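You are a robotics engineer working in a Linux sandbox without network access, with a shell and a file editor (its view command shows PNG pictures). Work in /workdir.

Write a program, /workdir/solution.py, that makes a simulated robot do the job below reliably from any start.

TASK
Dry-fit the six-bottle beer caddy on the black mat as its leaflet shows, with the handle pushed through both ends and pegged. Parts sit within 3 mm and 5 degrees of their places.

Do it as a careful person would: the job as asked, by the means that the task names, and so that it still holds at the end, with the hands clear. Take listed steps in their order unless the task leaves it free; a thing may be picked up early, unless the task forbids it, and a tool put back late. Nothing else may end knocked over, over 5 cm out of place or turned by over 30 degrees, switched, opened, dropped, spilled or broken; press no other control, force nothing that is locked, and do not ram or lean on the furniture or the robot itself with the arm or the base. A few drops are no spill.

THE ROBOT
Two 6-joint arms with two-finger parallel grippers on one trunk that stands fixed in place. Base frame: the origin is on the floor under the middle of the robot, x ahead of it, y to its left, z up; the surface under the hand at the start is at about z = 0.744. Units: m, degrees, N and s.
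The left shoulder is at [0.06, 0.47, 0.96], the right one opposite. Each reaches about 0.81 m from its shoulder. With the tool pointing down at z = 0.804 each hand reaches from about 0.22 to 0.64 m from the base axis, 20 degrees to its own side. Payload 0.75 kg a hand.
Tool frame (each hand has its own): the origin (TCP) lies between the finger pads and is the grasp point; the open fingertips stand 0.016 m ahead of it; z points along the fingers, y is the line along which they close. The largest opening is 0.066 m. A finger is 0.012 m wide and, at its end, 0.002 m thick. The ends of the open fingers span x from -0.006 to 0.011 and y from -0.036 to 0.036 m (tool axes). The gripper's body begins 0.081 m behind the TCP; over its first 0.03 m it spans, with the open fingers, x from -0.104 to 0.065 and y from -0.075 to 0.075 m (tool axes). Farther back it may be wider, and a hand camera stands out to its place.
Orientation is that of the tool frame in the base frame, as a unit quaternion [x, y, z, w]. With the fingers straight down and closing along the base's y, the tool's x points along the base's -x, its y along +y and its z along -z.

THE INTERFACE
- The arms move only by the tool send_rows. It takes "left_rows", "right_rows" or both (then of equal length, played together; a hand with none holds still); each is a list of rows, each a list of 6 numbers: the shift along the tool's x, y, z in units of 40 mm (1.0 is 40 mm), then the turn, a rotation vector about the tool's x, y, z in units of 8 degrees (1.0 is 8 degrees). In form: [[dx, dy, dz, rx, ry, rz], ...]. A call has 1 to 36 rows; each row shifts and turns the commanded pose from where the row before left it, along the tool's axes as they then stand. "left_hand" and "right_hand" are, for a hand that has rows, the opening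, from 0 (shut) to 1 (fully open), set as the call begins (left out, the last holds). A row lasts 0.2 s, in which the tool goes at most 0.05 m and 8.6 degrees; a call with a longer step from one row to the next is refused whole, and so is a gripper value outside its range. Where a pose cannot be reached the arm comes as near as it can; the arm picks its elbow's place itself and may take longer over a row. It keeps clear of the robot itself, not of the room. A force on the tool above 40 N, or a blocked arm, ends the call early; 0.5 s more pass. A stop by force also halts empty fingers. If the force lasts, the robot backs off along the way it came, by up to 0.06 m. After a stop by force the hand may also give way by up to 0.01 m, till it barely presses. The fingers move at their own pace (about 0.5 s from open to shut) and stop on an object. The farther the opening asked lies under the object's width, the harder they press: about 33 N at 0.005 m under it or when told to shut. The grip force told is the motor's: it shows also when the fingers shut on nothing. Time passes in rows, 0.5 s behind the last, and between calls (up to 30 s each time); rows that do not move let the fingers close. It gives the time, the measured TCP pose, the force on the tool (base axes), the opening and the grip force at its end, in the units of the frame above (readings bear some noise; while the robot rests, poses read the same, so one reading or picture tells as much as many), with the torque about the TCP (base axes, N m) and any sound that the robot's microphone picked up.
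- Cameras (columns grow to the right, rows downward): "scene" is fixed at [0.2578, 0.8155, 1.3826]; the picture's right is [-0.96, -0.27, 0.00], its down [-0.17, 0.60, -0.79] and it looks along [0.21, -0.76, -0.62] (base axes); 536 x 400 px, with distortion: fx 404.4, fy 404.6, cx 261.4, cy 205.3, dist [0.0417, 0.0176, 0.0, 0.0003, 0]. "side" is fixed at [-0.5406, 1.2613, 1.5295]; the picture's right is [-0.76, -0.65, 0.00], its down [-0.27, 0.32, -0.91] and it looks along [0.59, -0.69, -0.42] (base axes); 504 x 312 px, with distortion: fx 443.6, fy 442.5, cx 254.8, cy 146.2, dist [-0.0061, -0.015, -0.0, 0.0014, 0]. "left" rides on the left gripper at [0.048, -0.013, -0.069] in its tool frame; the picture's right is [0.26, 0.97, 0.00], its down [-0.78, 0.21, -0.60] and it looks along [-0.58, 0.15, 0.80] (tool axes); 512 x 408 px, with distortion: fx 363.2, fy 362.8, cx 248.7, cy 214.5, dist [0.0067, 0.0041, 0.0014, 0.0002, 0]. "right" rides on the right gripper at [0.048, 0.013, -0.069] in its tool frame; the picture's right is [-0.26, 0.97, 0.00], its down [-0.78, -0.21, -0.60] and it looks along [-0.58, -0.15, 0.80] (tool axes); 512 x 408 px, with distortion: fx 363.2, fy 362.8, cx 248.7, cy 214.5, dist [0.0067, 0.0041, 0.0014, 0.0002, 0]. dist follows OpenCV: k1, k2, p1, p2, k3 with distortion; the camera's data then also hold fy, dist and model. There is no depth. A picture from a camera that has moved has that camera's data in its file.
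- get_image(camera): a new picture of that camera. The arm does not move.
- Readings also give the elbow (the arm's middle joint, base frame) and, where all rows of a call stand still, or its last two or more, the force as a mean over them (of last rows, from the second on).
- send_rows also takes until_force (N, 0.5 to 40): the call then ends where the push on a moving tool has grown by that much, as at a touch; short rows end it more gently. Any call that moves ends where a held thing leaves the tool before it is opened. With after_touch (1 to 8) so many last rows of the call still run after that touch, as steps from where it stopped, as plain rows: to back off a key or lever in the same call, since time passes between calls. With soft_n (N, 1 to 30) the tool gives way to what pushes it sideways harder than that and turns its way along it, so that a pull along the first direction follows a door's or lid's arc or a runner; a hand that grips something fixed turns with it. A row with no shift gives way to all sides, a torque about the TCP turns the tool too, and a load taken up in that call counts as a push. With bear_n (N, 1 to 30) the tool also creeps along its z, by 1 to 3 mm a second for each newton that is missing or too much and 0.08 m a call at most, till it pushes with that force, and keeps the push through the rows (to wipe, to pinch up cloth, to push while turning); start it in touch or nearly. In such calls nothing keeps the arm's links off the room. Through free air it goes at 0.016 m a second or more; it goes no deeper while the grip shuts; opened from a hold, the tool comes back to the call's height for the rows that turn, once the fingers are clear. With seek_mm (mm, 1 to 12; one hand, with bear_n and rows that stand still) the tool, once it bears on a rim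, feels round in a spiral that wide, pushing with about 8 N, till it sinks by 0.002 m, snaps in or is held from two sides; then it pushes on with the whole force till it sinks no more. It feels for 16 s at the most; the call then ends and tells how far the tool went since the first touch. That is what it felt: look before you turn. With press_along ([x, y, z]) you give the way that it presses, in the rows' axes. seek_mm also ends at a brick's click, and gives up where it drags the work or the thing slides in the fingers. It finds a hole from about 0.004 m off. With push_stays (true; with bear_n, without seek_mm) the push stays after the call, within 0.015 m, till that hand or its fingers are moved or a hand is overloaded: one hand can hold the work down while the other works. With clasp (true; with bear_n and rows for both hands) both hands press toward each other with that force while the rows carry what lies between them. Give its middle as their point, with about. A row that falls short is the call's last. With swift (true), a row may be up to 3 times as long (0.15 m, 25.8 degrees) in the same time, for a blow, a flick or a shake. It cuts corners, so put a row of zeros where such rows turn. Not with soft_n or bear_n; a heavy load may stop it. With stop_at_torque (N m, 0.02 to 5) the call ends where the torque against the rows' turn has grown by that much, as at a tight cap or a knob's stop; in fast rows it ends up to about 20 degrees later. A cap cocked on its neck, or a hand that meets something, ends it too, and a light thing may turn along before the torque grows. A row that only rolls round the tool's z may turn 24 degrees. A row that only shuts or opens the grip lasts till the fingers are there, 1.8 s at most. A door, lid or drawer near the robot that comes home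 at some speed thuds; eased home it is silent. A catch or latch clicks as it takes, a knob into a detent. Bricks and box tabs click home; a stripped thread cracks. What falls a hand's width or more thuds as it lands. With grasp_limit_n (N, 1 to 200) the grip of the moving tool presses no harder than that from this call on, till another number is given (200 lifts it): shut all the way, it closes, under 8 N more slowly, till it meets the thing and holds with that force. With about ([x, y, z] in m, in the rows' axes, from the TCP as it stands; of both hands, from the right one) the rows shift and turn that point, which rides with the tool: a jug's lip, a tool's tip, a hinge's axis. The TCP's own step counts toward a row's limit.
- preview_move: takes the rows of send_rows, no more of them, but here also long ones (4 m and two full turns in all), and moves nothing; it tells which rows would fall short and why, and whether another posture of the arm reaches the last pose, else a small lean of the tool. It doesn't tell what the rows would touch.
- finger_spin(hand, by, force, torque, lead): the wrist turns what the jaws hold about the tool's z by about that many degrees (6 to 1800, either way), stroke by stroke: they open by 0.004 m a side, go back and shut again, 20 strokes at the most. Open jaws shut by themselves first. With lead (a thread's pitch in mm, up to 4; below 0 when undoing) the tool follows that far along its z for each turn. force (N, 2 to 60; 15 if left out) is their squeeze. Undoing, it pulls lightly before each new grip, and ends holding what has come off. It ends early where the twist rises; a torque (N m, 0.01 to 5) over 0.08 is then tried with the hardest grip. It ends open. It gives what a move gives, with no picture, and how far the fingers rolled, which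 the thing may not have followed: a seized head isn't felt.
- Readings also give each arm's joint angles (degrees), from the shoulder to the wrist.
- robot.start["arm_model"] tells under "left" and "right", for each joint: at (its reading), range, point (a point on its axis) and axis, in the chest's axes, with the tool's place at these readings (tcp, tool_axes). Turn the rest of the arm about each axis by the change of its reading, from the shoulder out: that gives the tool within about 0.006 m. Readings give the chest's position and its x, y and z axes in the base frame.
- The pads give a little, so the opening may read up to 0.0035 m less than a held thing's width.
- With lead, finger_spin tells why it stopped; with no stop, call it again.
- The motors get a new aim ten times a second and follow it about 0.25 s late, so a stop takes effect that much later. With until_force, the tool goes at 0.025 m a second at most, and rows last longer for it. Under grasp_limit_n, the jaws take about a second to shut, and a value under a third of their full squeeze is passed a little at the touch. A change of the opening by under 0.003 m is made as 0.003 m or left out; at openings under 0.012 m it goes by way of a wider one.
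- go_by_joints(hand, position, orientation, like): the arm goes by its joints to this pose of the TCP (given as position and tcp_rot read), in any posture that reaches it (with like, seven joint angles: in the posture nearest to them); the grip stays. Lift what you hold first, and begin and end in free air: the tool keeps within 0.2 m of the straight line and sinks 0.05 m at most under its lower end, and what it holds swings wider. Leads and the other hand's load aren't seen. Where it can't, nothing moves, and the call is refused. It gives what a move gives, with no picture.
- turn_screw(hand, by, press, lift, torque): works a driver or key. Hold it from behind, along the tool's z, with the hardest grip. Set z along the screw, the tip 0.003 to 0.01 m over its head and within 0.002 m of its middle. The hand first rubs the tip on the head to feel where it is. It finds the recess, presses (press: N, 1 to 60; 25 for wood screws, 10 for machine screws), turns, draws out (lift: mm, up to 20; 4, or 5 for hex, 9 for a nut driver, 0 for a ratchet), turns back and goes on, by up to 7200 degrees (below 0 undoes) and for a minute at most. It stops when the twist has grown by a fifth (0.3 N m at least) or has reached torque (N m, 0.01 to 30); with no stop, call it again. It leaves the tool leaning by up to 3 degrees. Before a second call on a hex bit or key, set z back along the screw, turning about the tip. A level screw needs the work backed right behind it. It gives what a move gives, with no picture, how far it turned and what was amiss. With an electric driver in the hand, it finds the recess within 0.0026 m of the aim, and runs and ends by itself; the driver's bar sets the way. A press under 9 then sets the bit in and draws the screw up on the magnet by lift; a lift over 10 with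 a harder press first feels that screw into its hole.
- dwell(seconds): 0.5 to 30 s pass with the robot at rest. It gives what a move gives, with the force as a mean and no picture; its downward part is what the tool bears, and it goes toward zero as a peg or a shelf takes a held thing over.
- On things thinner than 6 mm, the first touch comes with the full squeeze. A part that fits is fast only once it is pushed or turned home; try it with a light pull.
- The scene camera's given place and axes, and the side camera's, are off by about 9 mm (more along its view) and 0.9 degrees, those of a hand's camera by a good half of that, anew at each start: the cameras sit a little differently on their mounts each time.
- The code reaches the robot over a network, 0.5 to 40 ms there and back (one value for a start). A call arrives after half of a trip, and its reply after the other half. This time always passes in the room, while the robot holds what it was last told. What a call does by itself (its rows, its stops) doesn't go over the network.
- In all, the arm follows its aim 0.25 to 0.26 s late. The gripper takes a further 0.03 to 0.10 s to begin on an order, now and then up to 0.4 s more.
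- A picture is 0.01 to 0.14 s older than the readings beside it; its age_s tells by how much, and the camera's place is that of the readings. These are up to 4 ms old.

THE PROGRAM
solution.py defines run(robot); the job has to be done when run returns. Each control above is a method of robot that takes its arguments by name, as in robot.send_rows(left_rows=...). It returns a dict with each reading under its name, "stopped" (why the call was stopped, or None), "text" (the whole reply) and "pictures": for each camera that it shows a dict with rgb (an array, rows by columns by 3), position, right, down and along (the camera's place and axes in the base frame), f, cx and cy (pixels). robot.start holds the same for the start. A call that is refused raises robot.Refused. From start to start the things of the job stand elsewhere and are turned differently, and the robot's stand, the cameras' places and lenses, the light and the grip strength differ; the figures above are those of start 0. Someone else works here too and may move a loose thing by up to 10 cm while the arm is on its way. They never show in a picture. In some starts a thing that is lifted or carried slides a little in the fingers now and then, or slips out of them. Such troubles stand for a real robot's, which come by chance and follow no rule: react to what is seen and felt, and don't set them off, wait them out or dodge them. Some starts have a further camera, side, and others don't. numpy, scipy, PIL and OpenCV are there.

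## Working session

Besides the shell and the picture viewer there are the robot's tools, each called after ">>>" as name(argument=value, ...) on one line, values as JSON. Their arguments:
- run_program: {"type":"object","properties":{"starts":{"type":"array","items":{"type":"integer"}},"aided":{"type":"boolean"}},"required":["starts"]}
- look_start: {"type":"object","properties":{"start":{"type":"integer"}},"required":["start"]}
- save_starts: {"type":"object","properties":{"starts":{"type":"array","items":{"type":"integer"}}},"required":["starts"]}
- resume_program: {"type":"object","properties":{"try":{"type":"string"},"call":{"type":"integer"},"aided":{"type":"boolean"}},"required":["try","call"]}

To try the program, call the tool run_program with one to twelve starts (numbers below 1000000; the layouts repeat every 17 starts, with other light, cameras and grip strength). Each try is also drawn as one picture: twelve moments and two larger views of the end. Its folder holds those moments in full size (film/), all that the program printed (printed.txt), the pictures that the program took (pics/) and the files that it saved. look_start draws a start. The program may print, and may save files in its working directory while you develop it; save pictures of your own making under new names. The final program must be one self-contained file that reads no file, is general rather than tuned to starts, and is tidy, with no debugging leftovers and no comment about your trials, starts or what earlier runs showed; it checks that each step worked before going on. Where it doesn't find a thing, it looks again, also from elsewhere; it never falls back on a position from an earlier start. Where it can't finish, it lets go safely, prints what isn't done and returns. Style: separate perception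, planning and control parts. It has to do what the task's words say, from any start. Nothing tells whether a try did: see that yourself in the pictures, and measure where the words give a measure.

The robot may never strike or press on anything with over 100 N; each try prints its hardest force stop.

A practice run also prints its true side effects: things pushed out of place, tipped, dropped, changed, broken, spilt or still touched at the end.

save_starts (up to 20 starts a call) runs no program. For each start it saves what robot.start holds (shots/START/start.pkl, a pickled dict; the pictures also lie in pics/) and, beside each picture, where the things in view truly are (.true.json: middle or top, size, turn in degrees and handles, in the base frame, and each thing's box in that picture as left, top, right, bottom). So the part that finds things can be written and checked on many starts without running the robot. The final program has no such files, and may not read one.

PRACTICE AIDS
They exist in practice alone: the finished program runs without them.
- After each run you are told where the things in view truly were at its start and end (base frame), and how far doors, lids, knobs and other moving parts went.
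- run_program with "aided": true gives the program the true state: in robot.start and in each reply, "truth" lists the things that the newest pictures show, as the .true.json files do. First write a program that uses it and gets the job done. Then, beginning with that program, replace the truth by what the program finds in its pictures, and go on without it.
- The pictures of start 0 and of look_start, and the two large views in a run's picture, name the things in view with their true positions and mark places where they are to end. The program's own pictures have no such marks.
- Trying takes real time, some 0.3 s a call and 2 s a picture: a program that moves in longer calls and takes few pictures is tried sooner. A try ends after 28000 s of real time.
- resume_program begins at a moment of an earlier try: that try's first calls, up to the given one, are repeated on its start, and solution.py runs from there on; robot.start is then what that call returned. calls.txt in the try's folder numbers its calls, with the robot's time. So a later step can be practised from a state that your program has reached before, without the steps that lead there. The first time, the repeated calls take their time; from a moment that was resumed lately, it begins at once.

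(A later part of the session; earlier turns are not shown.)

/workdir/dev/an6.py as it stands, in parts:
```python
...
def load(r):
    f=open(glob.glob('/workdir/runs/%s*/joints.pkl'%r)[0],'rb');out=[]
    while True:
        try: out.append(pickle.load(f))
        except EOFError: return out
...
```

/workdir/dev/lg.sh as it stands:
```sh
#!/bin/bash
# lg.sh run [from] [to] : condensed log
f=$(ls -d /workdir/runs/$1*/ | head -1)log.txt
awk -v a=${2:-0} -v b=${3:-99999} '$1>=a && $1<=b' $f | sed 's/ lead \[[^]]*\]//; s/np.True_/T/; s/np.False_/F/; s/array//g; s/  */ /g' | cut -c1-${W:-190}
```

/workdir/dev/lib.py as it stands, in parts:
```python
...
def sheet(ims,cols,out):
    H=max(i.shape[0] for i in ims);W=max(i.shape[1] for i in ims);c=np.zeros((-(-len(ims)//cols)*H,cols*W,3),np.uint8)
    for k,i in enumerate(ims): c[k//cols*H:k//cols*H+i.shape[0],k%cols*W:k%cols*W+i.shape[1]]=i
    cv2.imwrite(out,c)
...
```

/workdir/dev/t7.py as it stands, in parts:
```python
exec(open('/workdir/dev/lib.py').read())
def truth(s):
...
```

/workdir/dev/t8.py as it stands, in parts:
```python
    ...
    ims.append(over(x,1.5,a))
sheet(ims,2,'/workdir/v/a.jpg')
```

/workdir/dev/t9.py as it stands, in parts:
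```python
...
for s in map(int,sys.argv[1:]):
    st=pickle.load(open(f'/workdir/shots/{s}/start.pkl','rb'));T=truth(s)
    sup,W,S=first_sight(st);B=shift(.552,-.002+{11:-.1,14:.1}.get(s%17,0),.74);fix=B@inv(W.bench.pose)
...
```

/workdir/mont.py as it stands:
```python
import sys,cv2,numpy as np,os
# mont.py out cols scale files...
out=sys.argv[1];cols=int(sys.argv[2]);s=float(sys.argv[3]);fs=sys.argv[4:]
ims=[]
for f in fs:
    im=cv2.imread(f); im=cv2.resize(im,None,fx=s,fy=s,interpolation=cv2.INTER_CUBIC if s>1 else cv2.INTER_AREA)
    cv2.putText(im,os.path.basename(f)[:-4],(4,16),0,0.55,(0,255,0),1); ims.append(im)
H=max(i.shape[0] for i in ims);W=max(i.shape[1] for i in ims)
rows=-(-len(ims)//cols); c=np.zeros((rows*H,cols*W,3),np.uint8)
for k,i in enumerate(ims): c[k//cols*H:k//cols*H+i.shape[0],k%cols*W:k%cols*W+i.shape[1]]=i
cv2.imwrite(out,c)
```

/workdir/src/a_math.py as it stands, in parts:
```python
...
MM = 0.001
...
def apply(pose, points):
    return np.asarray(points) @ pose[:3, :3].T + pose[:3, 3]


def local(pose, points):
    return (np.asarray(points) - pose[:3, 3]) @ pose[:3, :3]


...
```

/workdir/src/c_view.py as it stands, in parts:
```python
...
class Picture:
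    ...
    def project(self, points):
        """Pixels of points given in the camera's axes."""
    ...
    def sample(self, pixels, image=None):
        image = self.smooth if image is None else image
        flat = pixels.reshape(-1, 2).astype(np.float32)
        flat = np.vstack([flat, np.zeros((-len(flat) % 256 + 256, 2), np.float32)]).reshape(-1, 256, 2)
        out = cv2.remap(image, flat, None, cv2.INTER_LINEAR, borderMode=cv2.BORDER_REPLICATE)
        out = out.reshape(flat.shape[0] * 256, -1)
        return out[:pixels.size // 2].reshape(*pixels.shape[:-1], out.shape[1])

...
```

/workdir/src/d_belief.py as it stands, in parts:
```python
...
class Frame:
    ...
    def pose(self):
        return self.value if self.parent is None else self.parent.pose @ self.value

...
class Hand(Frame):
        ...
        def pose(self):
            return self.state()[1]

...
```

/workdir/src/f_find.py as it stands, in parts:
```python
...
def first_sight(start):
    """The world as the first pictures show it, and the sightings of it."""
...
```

```bash
cd /workdir; W=200 dev/lg.sh 017_start13 | grep -v "glide\|travel\|best -> \(left\|right\)"
```

```text
 0 3 CHECKPOINT 0 survey 0
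 0 3 regain -> ('pale_slat3', False)
 0 3 inspect end_panel1 trust 5
 3 6 look -> right end_panel0 1986/0.50 end_panel1 1677/0.59 short_divider1 136/0.72
 3 6 inspect -> trust 90
 3 6 inspect top_rail1 trust 0
 6 8 look -> left floor0 249/0.69 top_rail0 868/0.60 top_rail1 1849/0.68 handle0 832/0.62
 6 8 inspect -> trust 90
 6 8 seek pale_slat3
 6 12 best -> [270. 57. 825.] x[-0.02 0.87 0.5 ] z[ 1. -0.01 0.07] score 277 wit 1 [(-15, 79), (-43, 213), (0, 0), (0, 0), (0, 0), (255, 723)]
 6 12 inspect pale_slat3 trust 0
 8 14 look -> left floor0 981/0.60 red_slat0 611/0.64 red_slat1 683/0.67 pale_slat0 602/0.65 pale_slat1 344/0.69 pale_slat2 279/0.58 top_rail0 790/0.61 top_rail1 912/0.51 handle0 671/0.47
 8 14 inspect -> trust 0
 8 19 best -> [540. 439. 748.] x[-0.95 0.3 -0.02] z[-0.3 -0.95 0.05] score 321 wit 1 [(107, 387), (73, 350), (0, 0), (-1, 4), (0, 0), (0, 0), (136, 406)]
 8 19 inspect pale_slat3 trust 0
 10 21 regain -> ('pale_slat1', True)
 10 21 look -> left pale_slat1 466/0.64 pale_slat2 758/0.85
 10 21 inspect -> trust 0
 10 27 best -> [540. 440. 749.] x[-0.96 0.3 -0.01] z[-0.3 -0.95 0.03] score 662 wit 1 [(110, 386), (72, 359), (0, 0), (0, 4), (0, 0), (0, 0), (123, 409), (344, 1386)]
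 10 27 inspect pale_slat3 trust 0
 12 30 look -> left red_slat1 81/0.56 pale_slat0 304/0.76 pale_slat1 441/0.76 pale_slat2 638/0.82
 12 30 inspect -> trust 0
 12 36 best -> [539. 440. 748.] x[-0.95 0.3 -0.02] z[-0.3 -0.95 0.09] score 1180 wit 2 [(108, 387), (56, 339), (0, 0), (0, 0), (0, 0), (0, 0), (122, 404), (281, 1373), (572, 1465)]
 12 36 seek -> (False, '[539. 440. 748.] x[-0.95 0.3 -0.02] z[-0.3 -0.95 0.09]')
 12 36 seek peg0
 12 39 best -> [581. 330. 770.] x[-0.09 -1. 0.01] z[0.01 0.01 1. ] score 171 wit 1 [(31, 61), (47, 89), (0, 0), (0, 0), (0, 0), (0, 0), (73, 151), (0, 0), (0, 0)]
 12 39 inspect peg0 trust 0
 14 43 look -> left pale_slat1 587/0.82 pale_slat2 746/0.78 pale_slat3 884/0.65
 14 43 inspect -> trust 0
 14 47 best -> [581. 331. 772.] x[ 0.99 -0.13 0.01] z[-0.01 0. 1. ] score 532 wit 2 [(29, 58), (45, 87), (0, 0), (0, 0), (0, 0), (0, 0), (60, 145), (0, 0), (0, 0), (321, 413)]
 14 47 seek -> (False, '[581. 331. 772.] x[ 0.99 -0.13 0.01] z[-0.01 0. 1. ]')
 14 47 seek peg1
 14 52 best -> [592. 214. 772.] x[-0.86 -0.44 -0.25] z[-0.2 -0.15 0.97] score 111 wit 1 [(2, 60), (7, 71), (0, 0), (80, 146), (0, 0), (0, 0), (0, 0), (0, 0), (0, 0), (0, 0)]
 14 52 inspect peg1 trust 0
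 16 55 look -> left floor0 944/0.64 red_slat0 423/0.63 red_slat1 268/0.70
 16 55 inspect -> trust 0
 16 60 best -> [591. 213. 771.] x[-0.99 0.14 -0.06] z[-0.06 -0.02 1. ] score 336 wit 2 [(12, 59), (3, 73), (0, 0), (80, 152), (0, 0), (0, 0), (0, 0), (0, 0), (0, 0), (0, 0), (204, 310)]
 16 60 seek -> (False, '[591. 213. 771.] x[-0.99 0.14 -0.06] z[-0.06 -0.02 1. ]')
 16 60 CHECKPOINT 1 set_floor 16
 16 60 drag right
 16 60 take floor0 right c[125. 0. -3.] tilt 38 head -4 q[ 44. 49. 80. -52. 36. 88.] cost 162.6
 18 63 look -> right floor0 1363/0.73 short_divider0 307/0.63
 20 64 look -> right floor0 1315/0.63
 21 64 settle [ 0.5 -0.3 0.8 -0.1 -0.2 -0.1]
 21 64 settle -> (True, ([ 0.5, -0.3, 0.8, -0.1, -0.2, -0.1]))
 22 65 grip -> right F [-9. -9. 7.] w 13.4
 22 65 take -> [-1. 0. -0.5 0. 0. -0. ]
 28 68 grip -> right F [ 7. 9. -3.] w 27.0
 32 70 look -> right floor0 1988/0.67 top_rail0 190/0.71 peg1 84/0.53
 32 70 drag -> ('floor', ([ 0.1, -1.9, -0.1, -0.1, 0.1, -1.9]))
 32 70 drag left
 32 70 take floor0 left c[-125. 0. -3.] tilt 38 head -3 q[ 43. 50. 76. -48. 32. 77.] cost 160.8
 36 73 look -> left floor0 368/0.77
 38 75 look -> left floor0 1594/0.60
 39 75 settle [ 1.2 -1. -0.4 0.2 0.1 -0. ]
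 39 75 settle -> (True, ([ 1.2, -1. , -0.4, 0.2, 0.1, -0. ]))
 40 75 grip -> left F [ 4. -4. 5.] w 13.4
 40 75 take -> [-1. 0. 0.5 -0. -0.3 0. ]
 44 77 grip -> left F [ 2. -2. 4.] w 21.6
 48 80 look -> left floor0 2159/0.77 top_rail0 177/0.50
 48 80 drag -> ('floor', ([ 0.1, 0.7, 0.1, -0.1, 0.2, -3.4]))
 48 80 drag right
 48 80 take floor0 right c[125. 0. -3.] tilt 38 head -4 q[ 44. 49. 78. -50. 36. 85.] cost 162.6
 51 82 look -> right floor0 630/0.84 short_divider0 211/0.85
 53 84 look -> right floor0 1475/0.66
 54 84 settle [-0. -0.9 0.6 0.3 0.1 -0.3]
 54 84 settle -> (True, ([-0. , -0.9, 0.6, 0.3, 0.1, -0.3]))
 55 84 grip -> right F [-13. -12. 7.] w 13.4
 55 84 take -> [-0.2 0. -0.3 -0. 0.1 0. ]
 61 88 grip -> right F [3. 3. 4.] w 21.4
 65 91 look -> right floor0 2030/0.67 red_slat0 297/0.63 red_slat1 207/0.72 pale_slat0 196/0.63 pale_slat1 195/0.65 pale_slat2 195/0.40 pale_slat3 335/0.54 top_rail0 214/0.55 peg0 90/0.66 peg1 69/0.57
 65 91 drag -> ('floor', ([ 1.3, -0.3, 0.9, -0.1, 0.1, -3.1]))
 65 91 drag right
 65 91 take floor0 right c[125. 0. -3.] tilt 38 head -4 q[ 44. 49. 79. -51. 36. 86.] cost 163.5
 67 92 look -> right floor0 1396/0.69 short_divider0 271/0.58
 69 93 look -> right floor0 1544/0.65
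 70 94 settle [ 2.2 -2.1 0.9 0.4 0.4 0.1]
 71 94 settle -> (True, ([ 0.2, -0.3, -0.5, -0.1, 0.1, -0.4]))
 72 94 grip -> right F [-11. -11. 5.] w 13.4
 72 94 take -> [-0.2 -0. 0.6 0. -0.1 0. ]
 78 97 grip -> right F [2. 3. 4.] w 21.4
 82 100 look -> right floor0 2834/0.64 red_slat0 82/0.59 top_rail0 225/0.52
 82 100 drag -> ('floor', ([ 0.2, -1.6, 0.3, -0.1, 0. , -3.7]))
 83 101 END floor0 [ 0.2 -1.6 0.3 -0.1 0. -3.7] trust 90
```

```bash
cd /workdir; python3 mont.py v/a.png 2 0.8 runs/017_start14/ov/0019_left.jpg runs/017_start14/ov/0012_left.jpg runs/017_start13/ov/0006_left.jpg runs/017_start13/ov/0008_left.jpg
```

```text
(no output)
```

View /workdir/v/a.png

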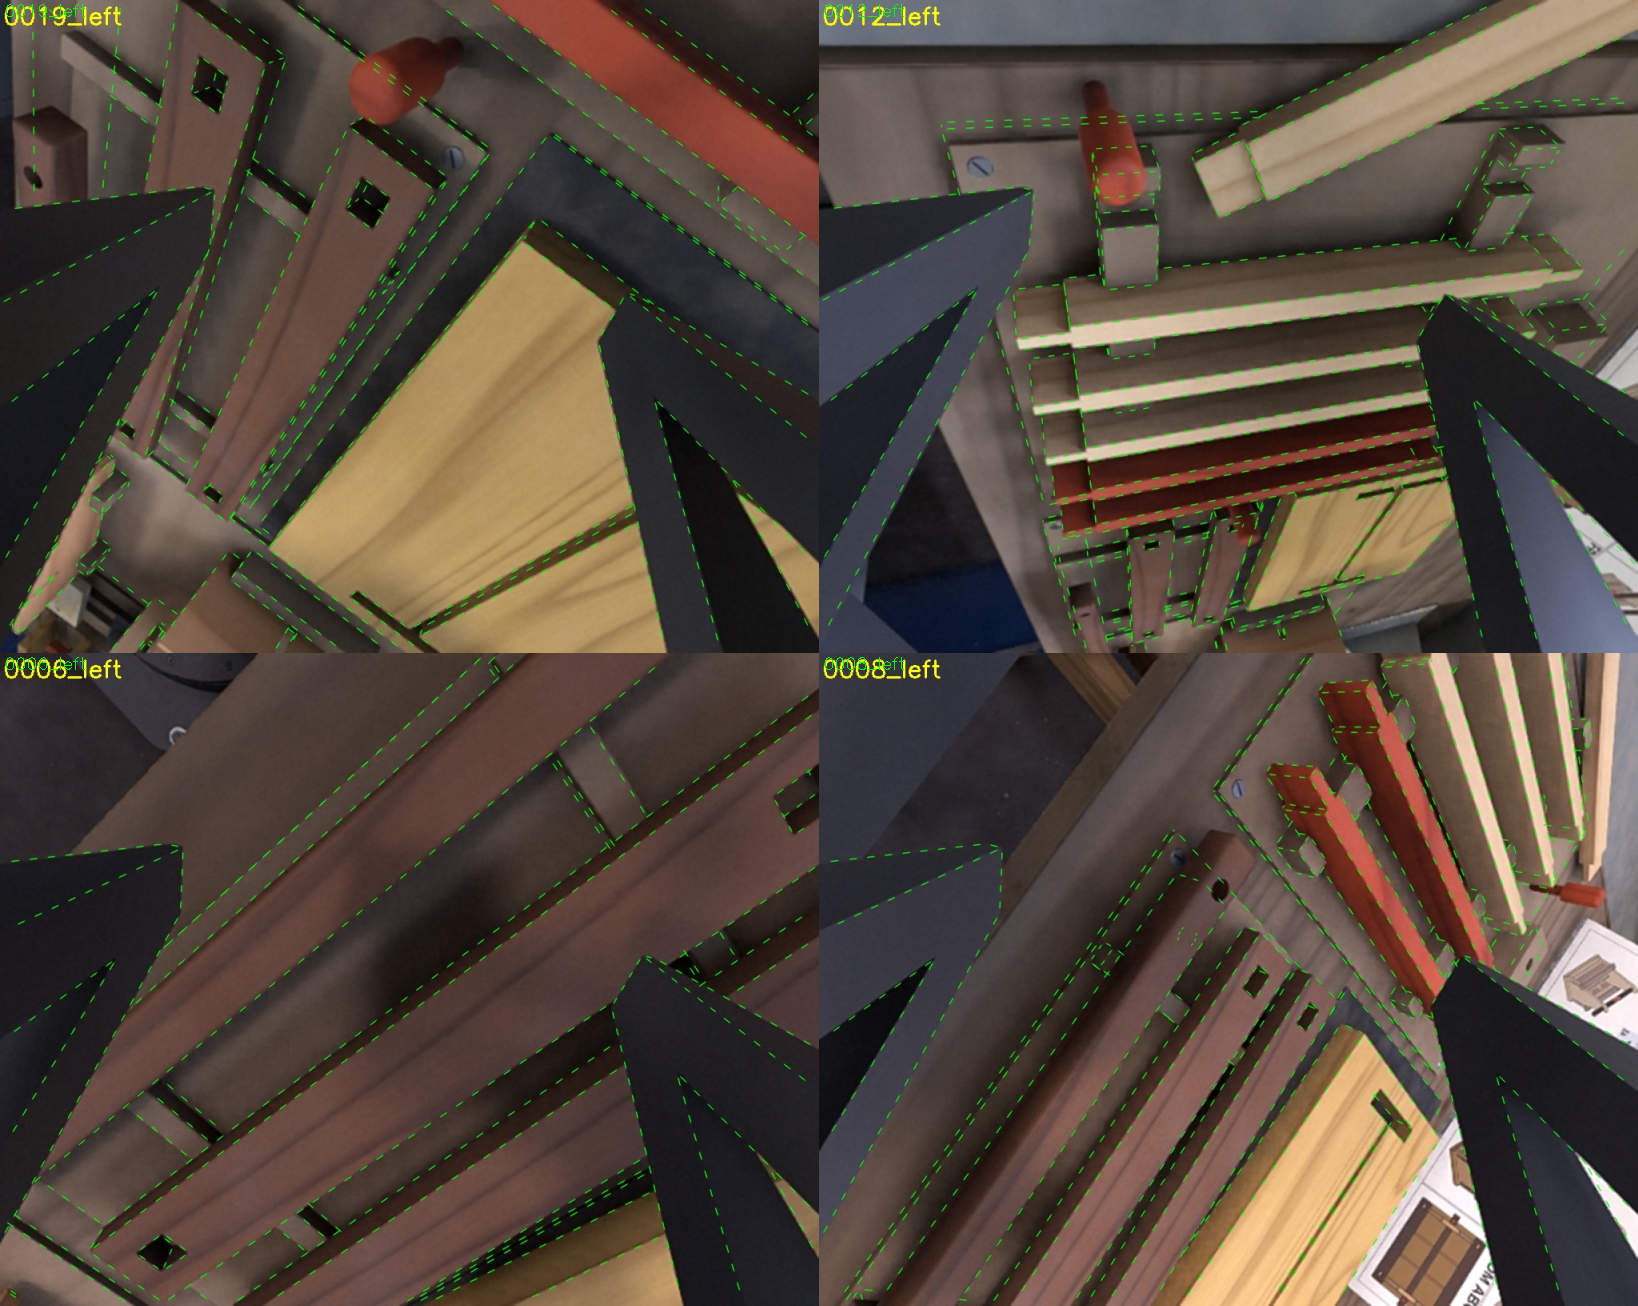

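```bash
cd /workdir; cat > dev/t10.py <<'E'
exec(open('/workdir/dev/lib.py').read())
ims=[]
for s in (48,2,7,24):
    st=pickle.load(open(f'/workdir/shots/{s}/start.pkl','rb'));sup,W,S=first_sight(st);x=[x for x in S if x.name=='left'][0]
    xs,ys=np.meshgrid(np.arange(-280,80,.5),np.arange(370,470,.25),indexing='ij');P=np.dstack([xs,ys,0*xs+4])*MM
    rack=W.bodies[0].pose;im=x.picture.sample(x.picture.project(local(W.bench.pose@x.eye,apply(rack,P))))[...,::-1]
    im=np.clip(im*130/im.mean(),0,255).astype(np.uint8).copy()
    for v in range(380,470,10):
        for k in range(0,720,40): cv2.line(im,((v-370)*4,k),((v-370)*4,k+8),(0,255,0),1)
        cv2.putText(im,str(v),((v-370)*4,20),0,.4,(0,255,255))
    ims.append(im)
sheet(ims,4,'/workdir/v/a.jpg')
E
python3 dev/t10.py
```

```text
(no output)
```

View /workdir/v/a.jpg

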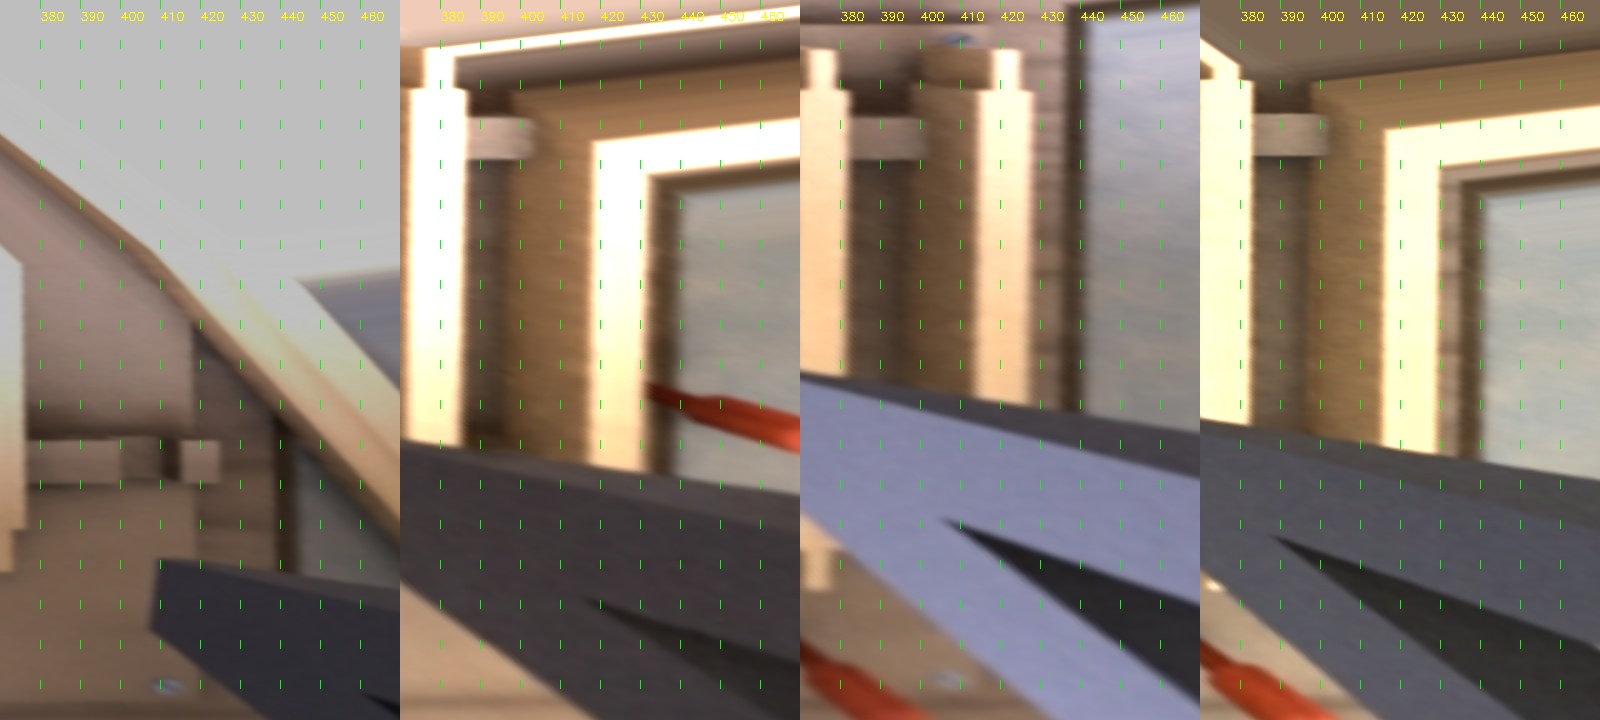

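```bash
cd /workdir && wc -l src/*.py && cat dev/cfg && cat build.py && cat dev/ex6.py && cat dev/trace.py
```

```text
   123 src/a_math.py
   233 src/b_shape.py
   112 src/bb_robot.py
   128 src/bc_kit.py
   184 src/c_view.py
   311 src/d_belief.py
   243 src/e_track.py
   192 src/f_find.py
   142 src/g_space.py
   167 src/h_fit.py
   261 src/i_grip.py
   133 src/j_look.py
   151 src/k_drive.py
   139 src/l_crew.py
   260 src/m_work.py
   172 src/n_job.py
  2951 total
dict(until=2)
# build.py [dev files...] -> solution.py
import sys,glob
src=''.join(open(f).read().rstrip('\n')+'\n' for f in sorted(glob.glob('src/*.py')))
if __name__=='__main__':
    for f in sys.argv[1:]: src+='\n\n'+open(f).read()
    open('solution.py','w').write(src);print(len(src.splitlines()),'lines')
def run(robot):
    cfg=eval(open('/workdir/dev/cfg').read());R=Rec(robot,cfg.get('call',0))
    try:
        if cfg.get('run'):
            J,first=restore('/workdir/runs/%s/ck/%d.pkl'%(cfg['run'],cfg['call']));J.sightings=[]
        else: J,first=Job(R),0
        STATE['world']=J.world;steps=J.steps();persist=Job.persist
        def traced(J,*step):
            k=next((k for k,s in enumerate(steps) if s is not None and len(s)==len(step) and all(a is b or a==b if not isinstance(a,np.ndarray) else a is b for a,b in zip(s[:4],step))),None)
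            if k is not None: checkpoint((J,k),'%d %s'%(k,step[1].name if len(step)>1 else step[0].__name__))
            return persist(J,*step)
        Job.persist=traced;Job.steps=lambda J:steps[first:cfg.get('until',99)]
        J.run()
        for p in J.world.fitted(): say('END',nm(p),sp(gap(p.place,p.value) if p.kind is not FLOOR else gap(J.world.mat.pose@ON_MAT,p.pose)),'trust %.0f'%p.trust)
    except Exception: traceback.print_exc()
    print('calls',R.n,'wait %.0f total %.0f'%(R.wait,time.time()-T0))
# ---- development tracing (appended to solution.py for practice runs only)
import time,pickle,os,traceback,functools,sys
np.set_printoptions(precision=2,suppress=True,linewidth=200)
LOG=open('log.txt','w');T0=time.time();STATE={'depth':0,'pic':0}
def say(*a): print('%4d %5.0f '%(STATE['rec'].n if 'rec' in STATE else 0,time.time()-T0)+'  '*STATE['depth']+' '.join(map(str,a)),file=LOG,flush=True)
class Rec:
    def __init__(s,robot,n=0): s.robot=robot;s.start=robot.start;s.Refused=robot.Refused;s.n=n;s.wait=0;s.last=robot.start;STATE['rec']=s
    def __getattr__(s,n):
        if n.startswith('__'): raise AttributeError(n)
        def f(**k):
            t=time.time();r=getattr(s.robot,n)(**k);s.wait+=time.time()-t;s.n+=1
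            if n!='get_image':
                s.last=r
                odd=[l for l in r['text'].split('\n') if l.strip() and not l.startswith(('clock','left_','right_','chest')) and 'joints allow' not in l]
                if odd or r['stopped']: say('TEXT',odd,r['stopped'])
            return r
        return f
    def __reduce__(s): return (int,())
def nm(b): return b.name if isinstance(b,Hand) else b.kind.name.replace(' ','_')+str(STATE['world'].parts(b.kind).index(b)) if getattr(b,'kind',None) else 'fix'
def sp(v): return (np.asarray(v)/spread(1,1)).round(1)
def wrap(cls,name,before=None,after=None):
    f=getattr(cls,name)
    @functools.wraps(f)
    def g(self,*a,**k):
        if before: say(name,before(self,*a,**k));STATE['depth']+=1
        try: r=f(self,*a,**k)
        except Trouble as e: say(name,'TROUBLE',e);raise
        finally:
            if before: STATE['depth']-=1
        if after:
            m=after(self,r,*a,**k)
            if m is not None: say(name+' ->',m)
        return r
    setattr(cls,name,g)
def overlay(S,label):
    W=S.world;st=S.stretches(W.present()+list(W.hands.values()));s=2
    im=cv2.resize(S.picture.rgb[...,::-1].astype(np.uint8),None,fx=s,fy=s,interpolation=cv2.INTER_CUBIC)
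    for i in range(len(st.pixel)):
        t=st.normal[i,::-1]*[1,-1]*st.length[i]*0.2
        a,b=[tuple(np.round((((st.pixel[i]+k*t)+0.5)*s-0.5)*16).astype(int)) for k in(1,-1)]
        cv2.line(im,a,b,(0,255,0),1,cv2.LINE_AA,4)
    cv2.putText(im,label,(4,30),0,1,(0,255,255),2);os.makedirs('ov',exist_ok=True);cv2.imwrite('ov/%s.jpg'%label,im)
def ev(S): return ' '.join('%s %d/%.2f%s'%(nm(b),e.amount[0],e.support[0],'!' if e.against else '') for b,e in S.evidence.items() if e.amount[0]>60 and b.kind)
def after_look(c,S,name,*a):
    overlay(S,'%04d_%s'%(STATE['rec'].n,name));W=c.world;held=[W.held(h) for h in W.hands.values() if W.held(h)]
    return name+' '+ev(S)+''.join(' | inhand %s'%inhand(p) for p in held)
def inhand(p):
    G=inv(p.value);return '%s'%sp(gap(STATE.get('grip',G)@frame(place=PAD),G@frame(place=PAD)))
def hdesc(h,pose):
    T=pose@h.grip;return '%s c%s tilt %.0f head %.0f q%s cost %.1f'%(h.hand.name,(apply(h.grip,PAD)/MM).round(0),np.arccos(-T[2,2])/DEG,np.arctan2(T[1,2],T[0,2])/DEG,(h.hand.linkage.joints(T)/DEG).round(0),h.cost)
def st_arm(d,pose=None):
    n=d.hand.name;r=STATE['rec'].last;e='' if pose is None else 'err %s %.1f'%(((d.hand.pose[:3,3]-pose[:3,3])/MM).round(1),norm(gap(pose,d.hand.pose)[3:])/DEG)
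    return '%s %s lead %s F %s w %.1f'%(n,e,((d.linkage.joints(d.aim)-d.hand.parent.read)/DEG),np.round(r[n+'_contact_force']),r[n+'_gripper_width']*1000)
wrap(Crew,'look',None,after_look)
wrap(Sighting,'regain',None,lambda S,r,b,*a:(overlay(S,'%04d_regain'%STATE['rec'].n),nm(b),r)[1:])
wrap(Drive,'travel',None,lambda d,r,space,c,*a:'%d corners q%s '%(len(c),(c[-1]/DEG).round(0))+st_arm(d,d.linkage.tool(c[-1])))
wrap(Drive,'glide',None,lambda d,r,poses,*a,**k:st_arm(d,poses[-1]))
wrap(Drive,'settle',lambda d,pose,at,tol,*a:sp(gap(np.eye(4),inv(at)@pose@inv(d.hand.pose)@at)),lambda d,r,pose,at,tol,*a:(r,sp(gap(np.eye(4),inv(at)@pose@inv(d.hand.pose)@at))))
wrap(Drive,'grip',None,lambda d,r,*a,**k:st_arm(d))
def _take(H,h): STATE['grip']=h.grip;return nm(H.part)+' '+hdesc(h,H.part.pose)
wrap(Handling,'take',_take,lambda H,r,h:r and inhand(H.part))
def _fit(H,h): STATE['grip']=h.twin@STATE.get('grip',h.grip);return nm(H.part)+' fitting %.1f '%h.fitting.cost+hdesc(h,h.fitting.outline()[-1]@h.twin)
wrap(Handling,'fit',_fit,lambda H,r,h:(sp(gap(H.place,H.part.value)),'floor',sp(gap(H.world.mat.pose@ON_MAT,H.world.floor.pose))))
wrap(Handling,'line_up',lambda H,f,s:'',lambda H,r,f,s:'doubt %.2f'%H.question(f,s).doubt())
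wrap(Handling,'stroke',lambda H,f,s:'',lambda H,r,f,s:r)
wrap(Handling,'shortfall',None,lambda H,r,f,s:'%.1f of %.1f off %s'%(r/MM,s.slack/MM,sp(gap(f.seat(s.mate)@s.path[-1],H.part.pose))))
wrap(Handling,'back_out',lambda H,f:'');wrap(Handling,'put_down',lambda H:'');wrap(Handling,'approach',None,lambda H,r,h:'REPLAN' if r is None else None)
def onb(T): b=inv(STATE['world'].bench.pose)@T;return '%s x%s z%s'%((b[:3,3]/MM+[552,-2,740]).round(0),b[:3,0].round(2),b[:3,2].round(2))
wrap(Search,'seek',lambda S,p:nm(p),lambda S,r,p:(p.lost,onb(p.pose)))
wrap(Search,'sweep',lambda S,u:'%.0f'%u.odds.sum())
wrap(Crew,'inspect',lambda C,p,*a:nm(p)+' trust %.0f'%p.trust,lambda C,r,p,*a:'trust %.0f'%p.trust)
wrap(Finder,'best',None,lambda F,r,p:'%s score %.0f wit %d %s'%(onb(r[0]),r[1],len(F.witnesses(p,r[0])),[tuple(int(v[0]) for v in c.weigh(Marks(p.shape.edges,p.shape.soft,300),r[0][None],1.5,p.kind.red)) for c in F.clues]))
wrap(Job,'recover',lambda J:'');wrap(Job,'adopt',None,lambda J,r,p,pl:(nm(p),r,'%.1f mm %.1f deg'%(misfit(J.world,p,pl)[0]/MM,misfit(J.world,p,pl)[1]/DEG)) if misfit(J.world,p,pl)[0]<.1 else None)
wrap(Planner,'plan',None,lambda P,r:[(h.hand.name,round(float(h.cost),1)) for h in r])
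wrap(Handling,'drag',lambda H,h,t:h.name,lambda H,r,h,t:('floor',sp(gap(H.world.mat.pose@ON_MAT,H.world.floor.pose))))
def _send(d,r,aims,*a,**k):
    p=d.world.held(d.hand)
    with open('joints.pkl','ab') as f: pickle.dump((STATE['rec'].n,d.hand.name,np.array([d.linkage.joints(x) for x in aims]),d.hand.parent.read,d.lead.way,d.lead.terms(d.hand.parent.read,d.lead.way),STATE['rec'].last['clock'],STATE['rec'].last[d.hand.name+'_contact_force'],sys._getframe(2).f_locals.get('free')),f)
wrap(Drive,'send',None,_send)
wrap(Lookout,'best',None,lambda L,r,*a,**k:'%s promise %.2f'%(L.hand.name,r[1]))
def checkpoint(obj,label):
    os.makedirs('ck',exist_ok=True);n=STATE['rec'].n;say('CHECKPOINT',label,n)
    class P(pickle.Pickler):
        def persistent_id(s,o):
            if isinstance(o,Rec): return 'rec'
            if isinstance(o,(Kind,Shape,type)):
                for k,v in globals().items():
                    if v is o and (k.isupper() or (isinstance(o,type) and o.__module__==Kind.__module__)): return k
                    if isinstance(v,Kind) and v.shape is o: return k+'.shape'
                for i,v in enumerate(RACKS):
                    if v is o: return 'RACKS[%d]'%i
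                if o is Hand.Joints: return 'Hand.Joints'
            if isinstance(o,Sighting): return 'None'
            if isinstance(o,np.ndarray) and o.shape==(4,4):
                for k,v in globals().items():
                    if isinstance(v,Kind):
                        for i,p in enumerate(v.places):
                            if p is o: return '%s.places[%d]'%(k,i)
            if isinstance(o,Picture): vars(o).pop('edges',None)
    P(open('ck/%d.pkl'%n,'wb')).dump(obj)
def restore(path):
    class U(pickle.Unpickler):
        def persistent_load(s,k): return STATE['rec'] if k=='rec' else eval(k,globals())
    return U(open(path,'rb')).load()
```

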